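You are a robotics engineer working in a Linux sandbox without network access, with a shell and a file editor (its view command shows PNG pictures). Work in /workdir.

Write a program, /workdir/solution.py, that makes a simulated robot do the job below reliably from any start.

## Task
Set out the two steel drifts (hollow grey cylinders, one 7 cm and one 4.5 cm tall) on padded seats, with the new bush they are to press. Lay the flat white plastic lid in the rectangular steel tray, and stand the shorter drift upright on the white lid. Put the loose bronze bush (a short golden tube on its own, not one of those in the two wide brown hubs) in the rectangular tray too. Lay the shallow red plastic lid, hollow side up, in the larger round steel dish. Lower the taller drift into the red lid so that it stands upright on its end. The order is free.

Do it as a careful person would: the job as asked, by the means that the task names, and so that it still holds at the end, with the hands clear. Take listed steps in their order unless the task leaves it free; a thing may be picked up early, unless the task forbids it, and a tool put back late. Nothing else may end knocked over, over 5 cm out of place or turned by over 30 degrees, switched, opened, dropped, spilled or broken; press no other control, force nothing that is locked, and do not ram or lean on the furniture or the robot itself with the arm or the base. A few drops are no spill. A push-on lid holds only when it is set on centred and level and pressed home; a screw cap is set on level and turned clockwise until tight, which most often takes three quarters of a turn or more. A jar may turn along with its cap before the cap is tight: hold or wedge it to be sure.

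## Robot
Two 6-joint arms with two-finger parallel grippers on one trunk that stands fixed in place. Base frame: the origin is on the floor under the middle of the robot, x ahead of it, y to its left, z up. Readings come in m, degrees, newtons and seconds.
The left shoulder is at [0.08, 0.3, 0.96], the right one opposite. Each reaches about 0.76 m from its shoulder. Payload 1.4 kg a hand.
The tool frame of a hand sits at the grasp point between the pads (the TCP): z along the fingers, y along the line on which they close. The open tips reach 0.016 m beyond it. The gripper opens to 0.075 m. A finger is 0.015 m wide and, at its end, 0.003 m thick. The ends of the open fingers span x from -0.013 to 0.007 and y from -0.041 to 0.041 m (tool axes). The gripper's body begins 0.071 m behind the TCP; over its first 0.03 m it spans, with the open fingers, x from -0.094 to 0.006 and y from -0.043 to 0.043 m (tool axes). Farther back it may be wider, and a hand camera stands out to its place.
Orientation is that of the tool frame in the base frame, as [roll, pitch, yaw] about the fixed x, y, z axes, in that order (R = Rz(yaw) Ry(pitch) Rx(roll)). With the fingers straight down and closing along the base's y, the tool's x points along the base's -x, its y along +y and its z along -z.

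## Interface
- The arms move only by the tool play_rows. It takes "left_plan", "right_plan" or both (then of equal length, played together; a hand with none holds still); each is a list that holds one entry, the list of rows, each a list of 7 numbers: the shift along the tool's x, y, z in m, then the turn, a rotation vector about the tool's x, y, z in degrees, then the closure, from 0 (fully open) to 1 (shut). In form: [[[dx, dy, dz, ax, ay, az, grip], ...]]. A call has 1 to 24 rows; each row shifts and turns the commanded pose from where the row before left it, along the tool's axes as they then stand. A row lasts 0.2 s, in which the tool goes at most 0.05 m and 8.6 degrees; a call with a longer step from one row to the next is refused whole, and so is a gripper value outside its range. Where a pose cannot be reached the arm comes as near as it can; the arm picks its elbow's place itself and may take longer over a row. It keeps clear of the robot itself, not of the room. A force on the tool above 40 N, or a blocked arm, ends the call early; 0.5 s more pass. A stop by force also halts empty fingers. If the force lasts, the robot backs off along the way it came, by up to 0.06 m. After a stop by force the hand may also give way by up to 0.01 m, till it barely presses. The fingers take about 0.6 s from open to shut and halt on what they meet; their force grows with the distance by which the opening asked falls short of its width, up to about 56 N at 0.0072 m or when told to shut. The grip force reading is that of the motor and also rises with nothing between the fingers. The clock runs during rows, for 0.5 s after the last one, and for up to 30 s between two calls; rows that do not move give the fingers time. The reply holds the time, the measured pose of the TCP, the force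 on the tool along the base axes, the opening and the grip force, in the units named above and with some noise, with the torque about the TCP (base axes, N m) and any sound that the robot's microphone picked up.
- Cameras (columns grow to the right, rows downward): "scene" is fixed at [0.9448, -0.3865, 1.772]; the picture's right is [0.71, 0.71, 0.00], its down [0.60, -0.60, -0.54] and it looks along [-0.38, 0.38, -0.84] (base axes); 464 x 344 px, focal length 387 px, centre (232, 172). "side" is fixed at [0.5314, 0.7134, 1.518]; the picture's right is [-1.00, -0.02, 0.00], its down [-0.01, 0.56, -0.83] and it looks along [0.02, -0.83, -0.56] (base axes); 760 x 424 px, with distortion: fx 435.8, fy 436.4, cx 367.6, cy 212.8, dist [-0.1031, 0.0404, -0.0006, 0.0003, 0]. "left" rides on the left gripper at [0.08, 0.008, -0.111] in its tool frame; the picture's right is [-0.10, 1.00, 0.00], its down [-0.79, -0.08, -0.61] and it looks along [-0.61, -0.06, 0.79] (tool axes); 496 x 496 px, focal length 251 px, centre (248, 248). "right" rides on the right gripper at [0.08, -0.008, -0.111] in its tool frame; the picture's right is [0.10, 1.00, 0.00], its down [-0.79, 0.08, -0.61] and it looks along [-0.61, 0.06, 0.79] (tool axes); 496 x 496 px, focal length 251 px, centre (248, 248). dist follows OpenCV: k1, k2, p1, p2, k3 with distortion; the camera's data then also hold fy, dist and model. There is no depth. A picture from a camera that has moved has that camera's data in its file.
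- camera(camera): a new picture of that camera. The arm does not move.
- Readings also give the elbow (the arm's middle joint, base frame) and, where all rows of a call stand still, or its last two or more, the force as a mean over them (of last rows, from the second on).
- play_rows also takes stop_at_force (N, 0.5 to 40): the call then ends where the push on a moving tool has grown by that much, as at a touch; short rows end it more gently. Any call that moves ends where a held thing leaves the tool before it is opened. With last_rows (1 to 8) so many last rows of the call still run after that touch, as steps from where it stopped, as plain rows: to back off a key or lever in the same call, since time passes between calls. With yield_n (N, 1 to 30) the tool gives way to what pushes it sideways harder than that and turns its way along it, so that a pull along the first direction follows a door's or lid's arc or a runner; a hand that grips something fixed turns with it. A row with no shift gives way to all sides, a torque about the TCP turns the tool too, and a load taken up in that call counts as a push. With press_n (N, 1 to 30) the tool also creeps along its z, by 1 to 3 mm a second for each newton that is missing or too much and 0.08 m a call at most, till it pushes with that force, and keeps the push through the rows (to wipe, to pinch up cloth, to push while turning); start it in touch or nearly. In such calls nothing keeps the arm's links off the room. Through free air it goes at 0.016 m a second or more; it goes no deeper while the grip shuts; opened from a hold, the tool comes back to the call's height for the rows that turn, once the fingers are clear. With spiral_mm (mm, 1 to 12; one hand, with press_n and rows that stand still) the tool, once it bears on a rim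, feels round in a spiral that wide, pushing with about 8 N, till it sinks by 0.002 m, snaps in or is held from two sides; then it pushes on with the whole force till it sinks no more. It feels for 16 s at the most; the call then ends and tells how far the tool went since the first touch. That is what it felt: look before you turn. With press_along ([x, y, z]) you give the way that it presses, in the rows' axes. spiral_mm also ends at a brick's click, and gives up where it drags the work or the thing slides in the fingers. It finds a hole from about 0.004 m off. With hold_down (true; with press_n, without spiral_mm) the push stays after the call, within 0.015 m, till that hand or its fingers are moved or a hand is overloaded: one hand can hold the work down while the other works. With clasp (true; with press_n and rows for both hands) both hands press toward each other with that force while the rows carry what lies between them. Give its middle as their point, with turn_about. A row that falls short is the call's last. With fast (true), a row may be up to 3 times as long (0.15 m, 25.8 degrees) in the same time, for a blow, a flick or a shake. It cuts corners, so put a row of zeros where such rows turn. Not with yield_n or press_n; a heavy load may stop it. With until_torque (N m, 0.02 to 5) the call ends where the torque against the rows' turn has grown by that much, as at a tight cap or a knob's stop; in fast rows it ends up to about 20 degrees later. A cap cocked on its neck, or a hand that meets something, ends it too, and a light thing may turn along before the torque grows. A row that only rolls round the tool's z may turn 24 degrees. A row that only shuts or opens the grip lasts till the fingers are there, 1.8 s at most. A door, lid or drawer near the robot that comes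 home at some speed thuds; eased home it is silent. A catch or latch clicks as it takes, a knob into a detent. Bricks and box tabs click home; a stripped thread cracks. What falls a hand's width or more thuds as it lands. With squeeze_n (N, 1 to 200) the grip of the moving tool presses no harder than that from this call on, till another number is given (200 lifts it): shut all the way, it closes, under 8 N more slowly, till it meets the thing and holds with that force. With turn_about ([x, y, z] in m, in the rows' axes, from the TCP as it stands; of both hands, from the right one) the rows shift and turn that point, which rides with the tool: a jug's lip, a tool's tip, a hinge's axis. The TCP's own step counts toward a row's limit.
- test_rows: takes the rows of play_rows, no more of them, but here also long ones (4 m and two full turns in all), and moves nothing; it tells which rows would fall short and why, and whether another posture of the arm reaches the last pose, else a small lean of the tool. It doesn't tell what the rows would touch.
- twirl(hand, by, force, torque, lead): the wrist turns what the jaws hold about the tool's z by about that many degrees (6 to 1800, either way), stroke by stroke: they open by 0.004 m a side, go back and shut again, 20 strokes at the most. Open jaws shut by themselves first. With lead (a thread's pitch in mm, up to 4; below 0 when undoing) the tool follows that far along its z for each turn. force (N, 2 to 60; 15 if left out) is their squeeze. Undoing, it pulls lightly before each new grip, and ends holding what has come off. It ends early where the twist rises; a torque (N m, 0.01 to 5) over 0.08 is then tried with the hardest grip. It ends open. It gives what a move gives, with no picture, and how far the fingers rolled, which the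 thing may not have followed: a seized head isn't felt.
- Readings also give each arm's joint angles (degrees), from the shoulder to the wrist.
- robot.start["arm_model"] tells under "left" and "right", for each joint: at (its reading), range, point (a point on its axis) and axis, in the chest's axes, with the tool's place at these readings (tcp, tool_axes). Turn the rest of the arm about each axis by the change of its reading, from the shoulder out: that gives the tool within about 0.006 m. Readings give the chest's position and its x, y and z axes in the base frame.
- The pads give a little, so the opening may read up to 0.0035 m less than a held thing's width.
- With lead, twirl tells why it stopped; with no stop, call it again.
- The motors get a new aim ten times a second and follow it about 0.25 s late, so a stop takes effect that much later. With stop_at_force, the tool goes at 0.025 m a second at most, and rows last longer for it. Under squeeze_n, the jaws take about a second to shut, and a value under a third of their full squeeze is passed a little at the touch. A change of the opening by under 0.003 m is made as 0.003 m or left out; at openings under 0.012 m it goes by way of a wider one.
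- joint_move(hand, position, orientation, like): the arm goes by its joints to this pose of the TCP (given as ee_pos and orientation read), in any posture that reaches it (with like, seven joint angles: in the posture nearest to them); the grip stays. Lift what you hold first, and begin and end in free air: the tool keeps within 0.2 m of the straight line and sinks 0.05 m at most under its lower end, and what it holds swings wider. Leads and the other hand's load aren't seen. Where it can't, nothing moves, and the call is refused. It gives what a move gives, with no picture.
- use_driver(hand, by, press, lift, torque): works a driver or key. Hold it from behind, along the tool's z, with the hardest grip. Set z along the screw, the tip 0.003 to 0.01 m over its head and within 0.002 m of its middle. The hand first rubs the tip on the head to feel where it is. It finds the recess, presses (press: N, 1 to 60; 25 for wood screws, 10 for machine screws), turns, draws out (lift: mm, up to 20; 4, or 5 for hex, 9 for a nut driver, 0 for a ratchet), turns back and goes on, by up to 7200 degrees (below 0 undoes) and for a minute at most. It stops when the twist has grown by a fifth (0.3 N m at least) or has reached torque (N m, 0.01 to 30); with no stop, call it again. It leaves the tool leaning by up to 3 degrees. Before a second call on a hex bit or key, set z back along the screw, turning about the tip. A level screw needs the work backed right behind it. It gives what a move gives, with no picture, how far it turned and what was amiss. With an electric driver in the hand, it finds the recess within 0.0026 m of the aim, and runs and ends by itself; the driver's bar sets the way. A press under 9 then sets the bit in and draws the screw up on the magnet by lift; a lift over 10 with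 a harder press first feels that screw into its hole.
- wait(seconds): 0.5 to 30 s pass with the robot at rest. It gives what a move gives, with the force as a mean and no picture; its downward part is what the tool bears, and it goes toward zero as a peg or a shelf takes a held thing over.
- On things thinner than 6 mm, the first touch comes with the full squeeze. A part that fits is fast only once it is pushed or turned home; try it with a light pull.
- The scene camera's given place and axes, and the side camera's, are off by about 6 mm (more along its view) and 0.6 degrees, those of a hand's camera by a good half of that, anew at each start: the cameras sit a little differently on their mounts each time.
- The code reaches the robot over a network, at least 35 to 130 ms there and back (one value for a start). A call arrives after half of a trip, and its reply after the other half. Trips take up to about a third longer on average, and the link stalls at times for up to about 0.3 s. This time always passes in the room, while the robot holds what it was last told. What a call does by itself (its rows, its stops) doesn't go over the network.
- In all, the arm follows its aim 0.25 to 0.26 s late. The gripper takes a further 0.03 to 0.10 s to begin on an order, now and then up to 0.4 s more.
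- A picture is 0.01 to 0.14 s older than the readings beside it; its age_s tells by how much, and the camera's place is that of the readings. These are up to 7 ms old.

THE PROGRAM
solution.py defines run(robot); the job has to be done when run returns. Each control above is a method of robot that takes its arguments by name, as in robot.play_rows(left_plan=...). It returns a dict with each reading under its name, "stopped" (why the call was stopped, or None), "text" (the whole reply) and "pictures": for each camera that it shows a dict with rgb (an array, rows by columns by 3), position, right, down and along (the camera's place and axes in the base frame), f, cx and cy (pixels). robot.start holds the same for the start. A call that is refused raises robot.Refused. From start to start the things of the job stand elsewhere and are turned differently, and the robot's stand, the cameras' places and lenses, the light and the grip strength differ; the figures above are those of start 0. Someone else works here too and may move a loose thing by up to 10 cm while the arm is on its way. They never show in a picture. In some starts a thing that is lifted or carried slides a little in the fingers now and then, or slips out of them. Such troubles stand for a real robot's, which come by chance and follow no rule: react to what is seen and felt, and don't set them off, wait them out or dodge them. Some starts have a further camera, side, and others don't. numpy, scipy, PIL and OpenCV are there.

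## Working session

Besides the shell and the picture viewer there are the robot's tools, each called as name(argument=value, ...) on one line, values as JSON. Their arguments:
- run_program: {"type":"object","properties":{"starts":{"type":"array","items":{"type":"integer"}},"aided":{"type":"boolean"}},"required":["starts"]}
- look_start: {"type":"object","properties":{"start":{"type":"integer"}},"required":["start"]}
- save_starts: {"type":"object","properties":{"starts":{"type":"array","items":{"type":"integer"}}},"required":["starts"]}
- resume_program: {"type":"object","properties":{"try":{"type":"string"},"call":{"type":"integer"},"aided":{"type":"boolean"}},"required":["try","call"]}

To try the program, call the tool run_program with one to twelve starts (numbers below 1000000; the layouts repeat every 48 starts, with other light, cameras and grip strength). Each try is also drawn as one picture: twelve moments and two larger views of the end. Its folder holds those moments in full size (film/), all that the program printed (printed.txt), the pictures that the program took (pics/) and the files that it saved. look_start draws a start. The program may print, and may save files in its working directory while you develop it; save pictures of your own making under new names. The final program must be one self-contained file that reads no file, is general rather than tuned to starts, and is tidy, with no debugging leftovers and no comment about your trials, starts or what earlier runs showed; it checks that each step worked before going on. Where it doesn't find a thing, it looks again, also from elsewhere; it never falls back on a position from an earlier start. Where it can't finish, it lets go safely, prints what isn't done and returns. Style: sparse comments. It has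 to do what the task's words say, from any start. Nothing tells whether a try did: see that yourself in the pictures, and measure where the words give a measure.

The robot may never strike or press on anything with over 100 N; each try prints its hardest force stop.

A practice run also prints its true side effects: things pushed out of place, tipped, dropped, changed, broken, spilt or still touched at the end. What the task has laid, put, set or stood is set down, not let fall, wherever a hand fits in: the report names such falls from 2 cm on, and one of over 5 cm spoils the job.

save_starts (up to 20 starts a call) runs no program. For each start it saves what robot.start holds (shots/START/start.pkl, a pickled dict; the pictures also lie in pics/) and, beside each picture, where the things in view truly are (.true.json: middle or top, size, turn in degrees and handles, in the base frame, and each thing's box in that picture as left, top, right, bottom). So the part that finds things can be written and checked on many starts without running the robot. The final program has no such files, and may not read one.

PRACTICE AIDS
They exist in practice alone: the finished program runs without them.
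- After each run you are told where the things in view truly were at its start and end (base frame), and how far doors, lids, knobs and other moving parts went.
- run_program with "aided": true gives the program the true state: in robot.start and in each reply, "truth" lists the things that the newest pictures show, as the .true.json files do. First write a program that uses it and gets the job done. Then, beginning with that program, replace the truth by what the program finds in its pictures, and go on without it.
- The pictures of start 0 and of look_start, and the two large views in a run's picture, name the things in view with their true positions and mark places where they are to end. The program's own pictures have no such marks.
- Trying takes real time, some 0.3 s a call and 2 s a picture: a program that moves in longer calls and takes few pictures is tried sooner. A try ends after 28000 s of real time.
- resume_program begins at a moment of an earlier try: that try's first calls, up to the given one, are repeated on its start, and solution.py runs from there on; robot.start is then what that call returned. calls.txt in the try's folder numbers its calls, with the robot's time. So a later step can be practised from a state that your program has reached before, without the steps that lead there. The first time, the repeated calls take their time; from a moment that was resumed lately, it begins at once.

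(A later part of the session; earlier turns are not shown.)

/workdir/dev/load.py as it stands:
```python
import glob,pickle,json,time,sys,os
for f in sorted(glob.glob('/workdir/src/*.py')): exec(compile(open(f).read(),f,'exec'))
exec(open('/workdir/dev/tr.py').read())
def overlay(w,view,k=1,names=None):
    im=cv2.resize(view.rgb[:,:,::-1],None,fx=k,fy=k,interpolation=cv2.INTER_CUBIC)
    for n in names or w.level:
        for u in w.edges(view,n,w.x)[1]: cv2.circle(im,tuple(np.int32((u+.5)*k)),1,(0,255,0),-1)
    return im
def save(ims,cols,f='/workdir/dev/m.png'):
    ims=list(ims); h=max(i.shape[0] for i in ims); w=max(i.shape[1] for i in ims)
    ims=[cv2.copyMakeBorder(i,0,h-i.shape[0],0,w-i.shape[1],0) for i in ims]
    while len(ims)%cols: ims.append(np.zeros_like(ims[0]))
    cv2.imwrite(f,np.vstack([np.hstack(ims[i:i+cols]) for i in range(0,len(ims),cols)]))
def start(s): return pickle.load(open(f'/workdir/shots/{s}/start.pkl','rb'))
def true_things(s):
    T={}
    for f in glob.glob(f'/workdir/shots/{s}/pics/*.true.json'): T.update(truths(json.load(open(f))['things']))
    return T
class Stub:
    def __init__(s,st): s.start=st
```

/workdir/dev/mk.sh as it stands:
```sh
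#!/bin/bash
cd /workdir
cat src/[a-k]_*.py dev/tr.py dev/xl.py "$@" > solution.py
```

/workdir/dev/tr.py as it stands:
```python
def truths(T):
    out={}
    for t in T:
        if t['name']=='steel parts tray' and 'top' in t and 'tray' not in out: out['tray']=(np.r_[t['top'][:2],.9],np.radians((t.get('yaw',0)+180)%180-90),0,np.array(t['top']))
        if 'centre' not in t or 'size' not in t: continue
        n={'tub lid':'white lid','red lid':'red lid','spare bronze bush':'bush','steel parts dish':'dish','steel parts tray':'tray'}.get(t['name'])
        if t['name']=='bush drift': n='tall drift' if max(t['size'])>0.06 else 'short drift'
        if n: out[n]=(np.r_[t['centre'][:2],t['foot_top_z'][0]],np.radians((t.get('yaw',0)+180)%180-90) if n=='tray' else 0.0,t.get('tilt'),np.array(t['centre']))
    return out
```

```bash
cd /workdir && cat src/k_job.py
```

```text
Option = namedtuple("Option", "score arm name way goals")
NO_OPTION = Option(-1.0, None, None, None, ())
EASY, TIGHT, FEASIBLE = 0.003, -0.0015, -0.004
LYING = turning_goal, lying_goal


def best_of(options):
    best = NO_OPTION
    for option in options:
        best = max(best, option, key=first)
        if best.score > EASY:
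            break
    return best


class Job(Handler):
    """Picks the next move from what the cameras show, until everything is on its seat."""

    def __init__(self, robot):
        super().__init__(robot)
        self.tries, self.detours = Counter(), Counter()

    def pending(self):
        return [name for name in SEATS if not self.seated(name)]

    def seated(self, name):
        if name not in self.world.level or name in self.dropped or not (name == "bush" or self.world.upright(name)):
            return False
        return name in CONTAINERS or self.world.seat(name) == SEATS[name] and self.seated(SEATS[name])

    def movable(self):
        burdened = [self.world.seat(name) for name in self.world.level]
        return [name for name in self.pending() if name in self.world.level and name not in burdened and self.tries[name] < 9]

    def goals(self, name):
        """Where a thing may be put, the most useful place first."""
        return (seat_goal,) * self.seated(SEATS[name]) + (aside_goal,) + LYING * ("drift" in name)

    def nearest_first(self, *names):
        return sorted(self.arms.values(), key=lambda arm: -SIGN[arm.side] * sum(self.world.place(name)[1] for name in names))

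    def carries(self, name, goal):
        """Each hand's best way to bring a thing to a goal."""
        goals = self.goals(name)
        for arm in self.nearest_first(name, SEATS[name] if goal is seat_goal else name):
            score, way = (plan_white_lid(arm), None) if name == "white lid" else plan_carry(arm, name, goal(arm, name))
            yield Option(score, arm, name, way, goals[goals.index(goal):])

    def extractions(self):
        """Moves that get a drift out of a tight place, to wherever the hold then allows."""
        for name in [name for name in self.movable() if "drift" in name and self.detours[name] < 4]:
            ways = [(score, way, arm) for arm in self.arms.values() for score, way in plan_extract(arm, name) if score > FEASIBLE]
            for score, way, arm in sorted(ways, key=first, reverse=True):
                loose = in_tool(way.pose, self.world.frame(name))
                held = squared(name, loose, way.width)
                goals = self.goals(name) if held[1][:, 2] @ loose[1][:, 2] > 0.995 else LYING
                with self.world.without(name):
                    there = {goal: plan_set(arm, name, held, way.width, goal(arm, name))[0] for goal in goals}
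                goals = [goal for goal in goals if there[goal] >= min(0, max(there.values()))]
                yield Option(min(score, there[goals[0]]), arm, name, way, goals)
                if there[goals[0]] > score:
                    break

    def options(self):
        """Moves that bring a thing to its seat, or a fallen one nearer to standing."""
        for name in self.movable():
            upright, goals = self.world.upright(name), self.goals(name)
            if seat_goal in goals and (name != "white lid" or upright and not self.world.seat(name)):
                yield from self.carries(name, seat_goal)
            if not upright and name != "white lid" and self.detours[name] < 4:
                for goal, price in ((aside_goal, 0.004), (turning_goal, 0.007)):
                    if goal in goals:
                        yield from (option._replace(score=min(option.score, max(FEASIBLE / 2, option.score - price)))
                                    for option in self.carries(name, goal))

    def clearings(self, score):
        """Moves that set a standing thing aside, where that makes way for a better option."""
        for name in self.movable():
            if name != "white lid" and self.world.upright(name) and self.detours[name] < 2:
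                option = best_of(self.carries(name, aside_goal))
                if option.score > score:
                    spot = aside_goal(option.arm, name).spots[0][1]
                    with self.world.without(name):
                        self.world.assume(name, spot, LEVEL, 0.001)
                        after = best_of(self.options()).score
                    yield option._replace(score=min(option.score, after - 0.003))

    def next_move(self):
        for name in [name for name in SEATS if name in self.dropped]:
            self.dropped.discard(name)
            if not self.seated(name) or name in GRIPS and best_of(self.carries(name, seat_goal)).score > 0:
                self.dropped.add(name)
        best = best_of(self.options())
        if best.score < TIGHT:
            best = best_of([best, *self.clearings(best.score)])
        return best if best.score > TIGHT else best_of([best, *self.extractions()])

    def deliver(self, arm):
        name, _, _, goals = arm.holds
        arm.holds = arm.holds._replace(goals=[goal for goal in goals if goal in self.goals(name)])
        if name == "white lid":
            self.lay(arm)
        else:
            self.set_down(arm)

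    def step(self):
        """Bring one thing nearer to its seat; false if there is no way to."""
        for arm in self.arms.values():
            if arm.holds:
                self.deliver(arm)
                return True
        score, arm, name, way, goals = self.next_move()
        self.note("OPTION", name, arm and arm.side, goals and goals[0].__name__, score, way and way.pose, way and way.gap, way and way.width)
        if score < FEASIBLE:
            return False
        self.tries[name] += 1
        if name != "white lid":
            self.take(arm, name, way, goals)
        else:
            if self.world.past_edge(self.world.place(name)) > LID_READY:
                self.draw_to_edge(arm)
            if self.world.past_edge(self.world.place(name)) > LID_READY:
                raise Setback("the white lid does not overhang enough")
            self.pinch(arm, goals)
        self.detours[name] += goals[0] is not seat_goal
        self.deliver(arm)
        return True

    def recover(self):
        """Let go of what is not properly held and draw the hands away from the bench."""
        world = self.world
        for arm in self.arms.values():
            if arm.holds:
                arm.set_gap(0)
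            if arm.holds and not self.holding(arm):
                name, place, arm.holds = arm.holds.name, arm.pose()[0], None
                arm.set_gap(min(MAX_GAP, arm.gap + 0.02), squeeze_n=200)
                self.dropped.add(name)
                world.lost_at[name] = place
                for other in world.level:
                    if np.linalg.norm((world.place(other) - place)[:2]) < 0.15:
                        world.loosen(other, 0.008)
            pose = arm.pose()
            if pose[0][2] < BENCH + 0.1:
                clear = above(arm, pose, 0.03) if arm.holds else run_up(pose)
                arm.move(clear, overhead(arm, clear, self.load(arm)), step=0.01)

    def attempt(self, action):
        try:
            return action()
        except (Setback, self.robot.Refused) as setback:
            print(f"Setback: {setback}.")
            self.note("SETBACK", setback)
            self.recover()
            return True

    def advance(self, looks):
        """Look, then make one move; false if none was made."""
        self.survey(VANTAGES[looks % len(VANTAGES)])
        unsure = not self.world.edge or self.missing() and not looks
        return bool(self.pending()) and not unsure and self.step()

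    def retire(self):
        for arm in self.arms.values():
            if arm.holds:
                arm.holds = arm.holds._replace(goals=(aside_goal,))
                self.deliver(arm)
            self.cross(arm, self.home[arm.side])

    def work(self):
        self.attempt(self.rise)
        looks = 0
        for _ in range(40):
            looks = 0 if self.attempt(lambda: self.advance(looks)) else looks + 1
            if looks and not self.pending():
                return
            if looks > len(VANTAGES):
                break
        self.attempt(self.retire)


def run(robot):
    job = Job(robot)
    job.work()
    for name in job.pending():
        print(f"Not done: the {name} is not on its seat, the {SEATS[name]}.")
```

run_program(starts=[200,201,202,203])

```text
start 200: the program ran to its end; ended at 306 s after 202 calls; force stops 0; side effects: none; picture: runs/028_start200/film.png
truly, at the start (base frame, m): tub lid middle [0.531, -0.169, 0.902], turned 59.0 degrees; steel parts tray top [0.68, -0.03, 0.902], turned -90.0 degrees; bush drift middle [0.537, 0.028, 0.922], turned -56.0 degrees; spare bronze bush middle [0.54, -0.03, 0.91], turned -90.0 degrees; red lid middle [0.517, 0.205, 0.906], turned 17.0 degrees; dish top [0.666, 0.201, 0.914], turned -164.0 degrees; bush drift middle [0.502, 0.124, 0.935], turned 135.0 degrees; red lid top [0.517, 0.205, 0.904], turned 17.0 degrees; hex key middle [0.654, -0.384, 0.902], turned -175.0 degrees; steel parts dish middle [0.666, 0.201, 0.921], turned -164.0 degrees; ring pliers middle [0.794, -0.378, 0.906], turned -90.0 degrees; steel parts tray middle [0.68, -0.03, 0.928], turned -90.0 degrees; pliers handle middle [0.781, -0.426, 0.906], turned to -0.0 degrees (shut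 0.0, open 24.0); funnel middle [0.83, 0.29, 0.962], turned -90.0 degrees
truly, at the end (base frame, m): tub lid middle [0.699, -0.004, 0.906], turned 91.0 degrees; steel parts tray top [0.68, -0.03, 0.902], turned -90.0 degrees; bush drift middle [0.693, -0.013, 0.931], turned -68.0 degrees; spare bronze bush middle [0.68, -0.059, 0.914], turned -138.0 degrees; red lid middle [0.675, 0.201, 0.92], turned 14.0 degrees; dish top [0.666, 0.201, 0.914], turned -164.0 degrees; bush drift middle [0.684, 0.2, 0.953], turned 148.0 degrees; red lid top [0.675, 0.201, 0.918], turned 14.0 degrees; hex key middle [0.654, -0.384, 0.902], turned -175.0 degrees; steel parts dish middle [0.666, 0.201, 0.921], turned -164.0 degrees; ring pliers middle [0.794, -0.378, 0.906], turned -90.0 degrees; steel parts tray middle [0.68, -0.03, 0.928], turned -90.0 degrees
truly, parts that move: pliers handle turns from 0 (shut) to 24 (open) degrees: -0 at the start, -0 to -0 on the way, -0 at the end; test key slides from 0 (shut) to 2 (open) mm: -0 at the start, -0 to -0 on the way, -0 at the end; tester on key slides from 0 (shut) to 2 (open) mm: -0 at the start, -0 to -0 on the way, -0 at the end

start 201: the program ran to its end; ended at 309 s after 207 calls; force stops 0; side effects: none; picture: runs/028_start201/film.png
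truly, at the start (base frame, m): tub lid middle [0.588, -0.239, 0.902], turned 83.0 degrees; steel parts tray top [0.73, -0.08, 0.902], turned -90.0 degrees; bush drift middle [0.576, 0.009, 0.922], turned 65.0 degrees; spare bronze bush middle [0.59, -0.08, 0.91], turned -90.0 degrees; red lid middle [0.71, 0.268, 0.906], turned -92.0 degrees; dish top [0.708, 0.131, 0.914], turned -9.0 degrees; bush drift middle [0.564, 0.245, 0.935], turned -28.0 degrees; red lid top [0.71, 0.268, 0.904], turned -92.0 degrees; hex key middle [0.704, -0.434, 0.902], turned -175.0 degrees; steel parts dish middle [0.708, 0.131, 0.921], turned -9.0 degrees; steel parts tray middle [0.73, -0.08, 0.928], turned -90.0 degrees; ring pliers middle [0.844, -0.428, 0.906], turned -90.0 degrees
truly, at the end (base frame, m): tub lid middle [0.75, -0.048, 0.906], turned 88.0 degrees; steel parts tray top [0.73, -0.08, 0.902], turned -90.0 degrees; bush drift middle [0.735, -0.045, 0.931], turned 56.0 degrees; spare bronze bush middle [0.722, -0.113, 0.914], turned -104.0 degrees; red lid middle [0.715, 0.129, 0.92], turned -95.0 degrees; dish top [0.708, 0.131, 0.914], turned -9.0 degrees; bush drift middle [0.713, 0.128, 0.953], turned -33.0 degrees; red lid top [0.715, 0.129, 0.918], turned -95.0 degrees; hex key middle [0.704, -0.434, 0.902], turned -175.0 degrees; steel parts dish middle [0.708, 0.131, 0.921], turned -9.0 degrees; steel parts tray middle [0.73, -0.08, 0.928], turned -90.0 degrees
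truly, parts that move: pliers handle turns from 0 (shut) to 24 (open) degrees: -0 at the start, -0 to -0 on the way, -0 at the end; test key slides from 0 (shut) to 2 (open) mm: -0 at the start, -0 to -0 on the way, -0 at the end; tester on key slides from 0 (shut) to 2 (open) mm: -0 at the start, -0 to -0 on the way, -0 at the end; bath heat key slides from 0 (shut) to 2 (open) mm: -0 at the start, -0 to -0 on the way, -0 at the end; bath start key slides from 0 (shut) to 2 (open) mm: -0 at the start, -0 to -0 on the way, -0 at the end

start 202: the program ran to its end; ended at 301 s after 210 calls; force stops 0; side effects: none; picture: runs/028_start202/film.png
truly, at the start (base frame, m): tub lid middle [0.526, -0.232, 0.902], turned -178.0 degrees; steel parts tray top [0.68, -0.13, 0.902], turned -90.0 degrees; bush drift middle [0.562, -0.055, 0.922], turned -5.0 degrees; spare bronze bush middle [0.54, -0.13, 0.91], turned -90.0 degrees; red lid middle [0.56, 0.228, 0.906], turned 103.0 degrees; dish top [0.68, 0.09, 0.914], turned -90.0 degrees; bush drift middle [0.505, 0.049, 0.935], turned -22.0 degrees; red lid top [0.56, 0.228, 0.904], turned 103.0 degrees; hex key middle [0.654, -0.484, 0.902], turned -175.0 degrees; steel parts tray middle [0.68, -0.13, 0.928], turned -90.0 degrees; steel parts dish middle [0.68, 0.09, 0.921], turned -90.0 degrees; ring pliers middle [0.794, -0.478, 0.906], turned -90.0 degrees; pliers handle middle [0.781, -0.526, 0.906], turned to -0.0 degrees (shut 0.0, open 24.0); funnel middle [0.83, 0.19, 0.962], turned -90.0 degrees
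truly, at the end (base frame, m): tub lid middle [0.7, -0.104, 0.906], turned -177.0 degrees; steel parts tray top [0.681, -0.13, 0.902], turned -90.0 degrees; bush drift middle [0.705, -0.098, 0.931], turned -13.0 degrees; spare bronze bush middle [0.67, -0.167, 0.914], turned -105.0 degrees; red lid middle [0.688, 0.085, 0.92], turned 93.0 degrees; dish top [0.68, 0.09, 0.914], turned -90.0 degrees; bush drift middle [0.686, 0.087, 0.953], turned -6.0 degrees; red lid top [0.688, 0.085, 0.918], turned 93.0 degrees; hex key middle [0.654, -0.484, 0.902], turned -175.0 degrees; steel parts tray middle [0.681, -0.13, 0.928], turned -90.0 degrees; steel parts dish middle [0.68, 0.09, 0.921], turned -90.0 degrees
truly, parts that move: pliers handle turns from 0 (shut) to 24 (open) degrees: -0 at the start, -0 to -0 on the way, -0 at the end; test key slides from 0 (shut) to 2 (open) mm: -0 at the start, -0 to -0 on the way, -0 at the end; tester on key slides from 0 (shut) to 2 (open) mm: -0 at the start, -0 to -0 on the way, -0 at the end

start 203: the program ran to its end; ended at 299 s after 208 calls; force stops 0; side effects: none; picture: runs/028_start203/film.png
truly, at the start (base frame, m): tub lid middle [0.55, -0.2, 0.902], turned -90.0 degrees; steel parts tray top [0.68, -0.08, 0.902], turned -90.0 degrees; bush drift middle [0.517, -0.005, 0.922], turned -125.0 degrees; spare bronze bush middle [0.54, -0.08, 0.91], turned -90.0 degrees; red lid middle [0.607, 0.351, 0.906], turned -134.0 degrees; dish top [0.68, 0.14, 0.914], turned -90.0 degrees; bush drift middle [0.514, 0.21, 0.935], turned 8.0 degrees; red lid top [0.607, 0.351, 0.904], turned -134.0 degrees; hex key middle [0.654, -0.434, 0.902], turned -175.0 degrees; steel parts dish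 middle [0.68, 0.14, 0.921], turned -90.0 degrees; steel parts tray middle [0.68, -0.08, 0.928], turned -90.0 degrees; ring pliers middle [0.794, -0.428, 0.906], turned -90.0 degrees; pliers handle middle [0.781, -0.476, 0.906], turned to -0.0 degrees (shut 0.0, open 24.0); funnel middle [0.83, 0.24, 0.962], turned -90.0 degrees
truly, at the end (base frame, m): tub lid middle [0.699, -0.048, 0.906], turned -82.0 degrees; steel parts tray top [0.68, -0.08, 0.902], turned -90.0 degrees; bush drift middle [0.694, -0.046, 0.931], turned -135.0 degrees; spare bronze bush middle [0.66, -0.11, 0.914], turned -113.0 degrees; red lid middle [0.683, 0.137, 0.92], turned -156.0 degrees; dish top [0.68, 0.14, 0.914], turned -90.0 degrees; bush drift middle [0.69, 0.136, 0.953], turned 3.0 degrees; red lid top [0.683, 0.137, 0.918], turned -156.0 degrees; hex key middle [0.654, -0.434, 0.902], turned -175.0 degrees; steel parts dish middle [0.68, 0.14, 0.921], turned -90.0 degrees; steel parts tray middle [0.68, -0.08, 0.928], turned -90.0 degrees
truly, parts that move: pliers handle turns from 0 (shut) to 24 (open) degrees: -0 at the start, -0 to -0 on the way, -0 at the end; test key slides from 0 (shut) to 2 (open) mm: -0 at the start, -0 to -0 on the way, -0 at the end; tester on key slides from 0 (shut) to 2 (open) mm: -0 at the start, -0 to -0 on the way, -0 at the end; bath heat key slides from 0 (shut) to 2 (open) mm: -0 at the start, -0 to -0 on the way, -0 at the end; bath start key slides from 0 (shut) to 2 (open) mm: -0 at the start, -0 to -0 on the way, -0 at the end
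```

View /workdir/runs/028_start201/film.png

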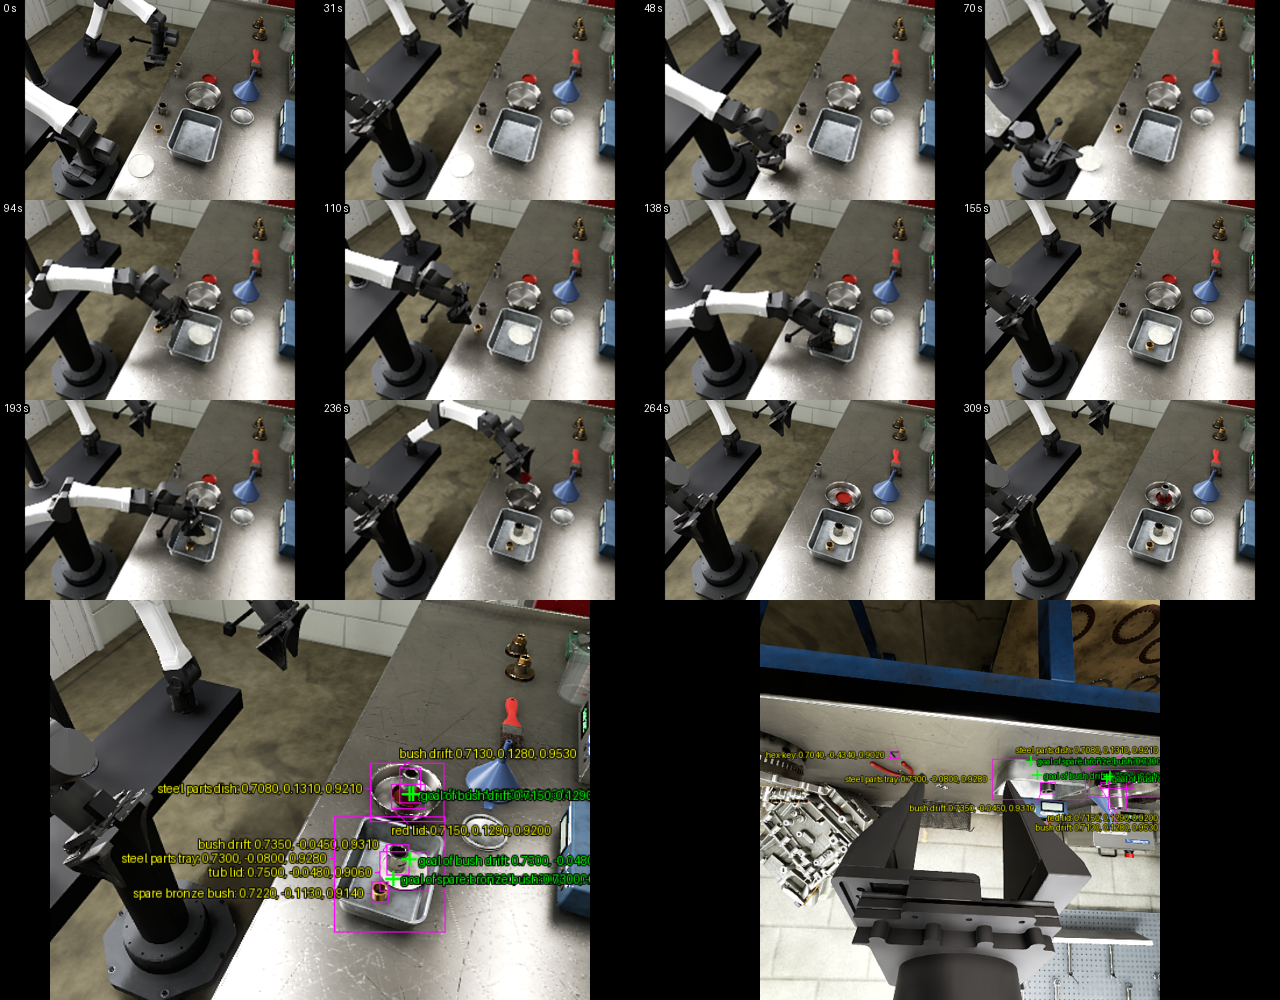

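```bash
cd /workdir; for d in runs/028_*; do echo $d; cat $d/printed.txt; ls $d/pics | grep -c side; done; cp solution.py dev/solution_v4_tidy.py
```

```text
runs/028_start200
14
runs/028_start201
14
runs/028_start202
14
runs/028_start203
14
```

```bash
cd /workdir && cat dev/e10.py dev/e11.py && dev/mk.sh dev/e10.py && cat /tmp/mv.py | head -30; ls dev/tmp /tmp/*.py
```

```text
import builtins
def err(w,n):
    if n not in TRUTH or n not in w.level: return ''
    t=np.degrees(np.arccos(w.frame(n)[1][2,2].clip(-1,1))); T=TRUTH[n]
    return '(%.0f,%.0f)'%tuple((middle(n,w.frame(n))-T[3])[:2]*1e3)+('T%.0f/%s'%(t,T[2]) if t>5 or (T[2] or 0)>5 else '')
_watch=Watcher.watch
def watch(s,arm):
    o=_watch(s,arm); LOG[-1][2]['solo']=1; w=s.world; x=''
    if arm.holds and arm.holds.name in FRESH:
        n=arm.holds.name; p,R=arm.pose(); c=(TRUTH[n][3]-p)-R@(arm.holds.frame[0]+arm.holds.frame[1][:,2]*SHAPES[n][1]/2); x='held off %s tilt %s'%(np.round(c*1e3),TRUTH[n][2])
    say('   see',s.robot.n,' '.join('%s%.1f%s'%(k[:2],v,err(w,k)) for k,v in o.items()),'d',np.round((arm.pose()[0]-arm.read()[0])*1e3),x); return o
Watcher.watch=watch
_survey=Watcher.survey
def survey(s,v):
    _survey(s,v); w=s.world
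    say('SURVEY',s.robot.n,' '.join('%s%.0f%s'%(k[:2],s.odds[k],err(w,k)) for k in w.level),'missing',[(k,TRUTH[k][3].tolist(),TRUTH[k][2]) for k in SHAPES if k not in w.level and k in TRUTH])
Watcher.survey=survey
def run(robot):
    r=Spy(robot); j=Job(r); J.append(j)
    try: j.work()
    finally: r.dump()
    print('pending',j.pending())
# drop harness: DROPS = things that are let go once, at a random height/point of their carry
import zlib
_pr=Spy.play_rows; ST={}
def play_rows(s,**k):
    if 'rng' not in ST: ST['rng']=np.random.default_rng(zlib.crc32(s.start['pictures']['scene']['rgb'].tobytes())+SEED); ST['left']=list(DROPS)
    for side,a in J[0].arms.items():
        key=side+'_plan'
        if key in k and a.holds and a.holds.name in ST['left'] and ST.get('crossing') and len(k[key][0])>8:
            rows=k[key][0]; c=int(ST['rng'].uniform(*SHARE)*len(rows)); ST['left'].remove(a.holds.name)
            rows=[r[:6]+[0.0 if i>=c else r[6]] for i,r in enumerate(rows[:c+3])]+[[0.0]*7]*2
            if len(rows)>24: _pr(s,**{key:[rows[:10]]}); rows=rows[10:]
            r=_pr(s,**{key:[rows]}); r['stopped']='harness drop'; say('DROP',s.n,a.holds.name,np.round(r[side+'_ee_pos'],3))
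            r[side+'_finger_gap']=0.0
            return r
    return _pr(s,**k)
Spy.play_rows=play_rows
_cross=Watcher.cross
def cross(s,arm,t):
    ST['crossing']=True
    try: _cross(s,arm,t)
    finally: ST['crossing']=False
Watcher.cross=cross
exec(open('/workdir/dev/load.py').read())
np.set_printoptions(precision=3,suppress=True,linewidth=200)
d=glob.glob('runs/'+sys.argv[1]+'*')[0]; st,LOG,M=pickle.load(open(d+'/log.pkl','rb'))
for rg in sys.argv[2:]:
  a,b=map(int,rg.split('-'))
  for m in M:
    if a<=m[0]<=b: print(m[0],m[1][0],'c-r',np.round((m[2][0]-m[4][0])*1e3),'goal',m[3][0],'r-g',np.round((m[4][0]-m[3][0])*1e3),'J',np.round(posture(m[1],*m[4])[0]),'sl %.0f/%.0f'%(posture(m[1],*m[4])[1]*1e3,posture(m[1],*m[5])[1]*1e3),'t%.0f'%tilt_of(m[5][1]),np.round(m[6]),m[7])
/tmp/a_base.py
/tmp/al.py
/tmp/b1.py
/tmp/b2.py
/tmp/b3.py
/tmp/b_view.py
/tmp/c_shapes.py
/tmp/cases.py
/tmp/d_world.py
/tmp/e_arm.py
/tmp/f_room.py
/tmp/feat.py
/tmp/g.py
/tmp/g_plan.py
/tmp/h_find.py
/tmp/i_watch.py
/tmp/j_moves.py
/tmp/k_job.py
/tmp/look.py
/tmp/mine.py
/tmp/mine2.py
/tmp/mine3.py
/tmp/mv.py
/tmp/p.py
/tmp/rl.py
/tmp/sag.py
/tmp/slide.py
/tmp/slip.py
/tmp/syn.py
/tmp/t1.py
/tmp/t10.py
/tmp/t11.py
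/tmp/t2.py
/tmp/t3.py
/tmp/t4.py
/tmp/t5.py
/tmp/t6.py
/tmp/t7.py
/tmp/t8.py
/tmp/t9.py
/tmp/train.py
/tmp/train2.py
/tmp/train3.py
/tmp/u1.py
/tmp/u10.py
/tmp/u11.py
/tmp/u12.py
/tmp/u13.py
/tmp/u14.py
/tmp/u15.py
/tmp/u16.py
/tmp/u17.py
/tmp/u18.py
/tmp/u2.py
/tmp/u3.py
/tmp/u4.py
/tmp/u5.py
/tmp/u6.py
/tmp/u7.py
/tmp/u8.py
/tmp/u9.py
/tmp/v1.py
/tmp/v2.py
/tmp/v3.py
/tmp/v4.py
/tmp/v5.py
/tmp/v6.py
/tmp/v7.py
/tmp/v8.py
/tmp/v9.py
/tmp/views.py

dev/tmp:
syn.py
t1.py
t10.py
t11.py
t2.py
t3.py
t4.py
t5.py
t6.py
t7.py
t8.py
t9.py
train.py
train2.py
train3.py
```

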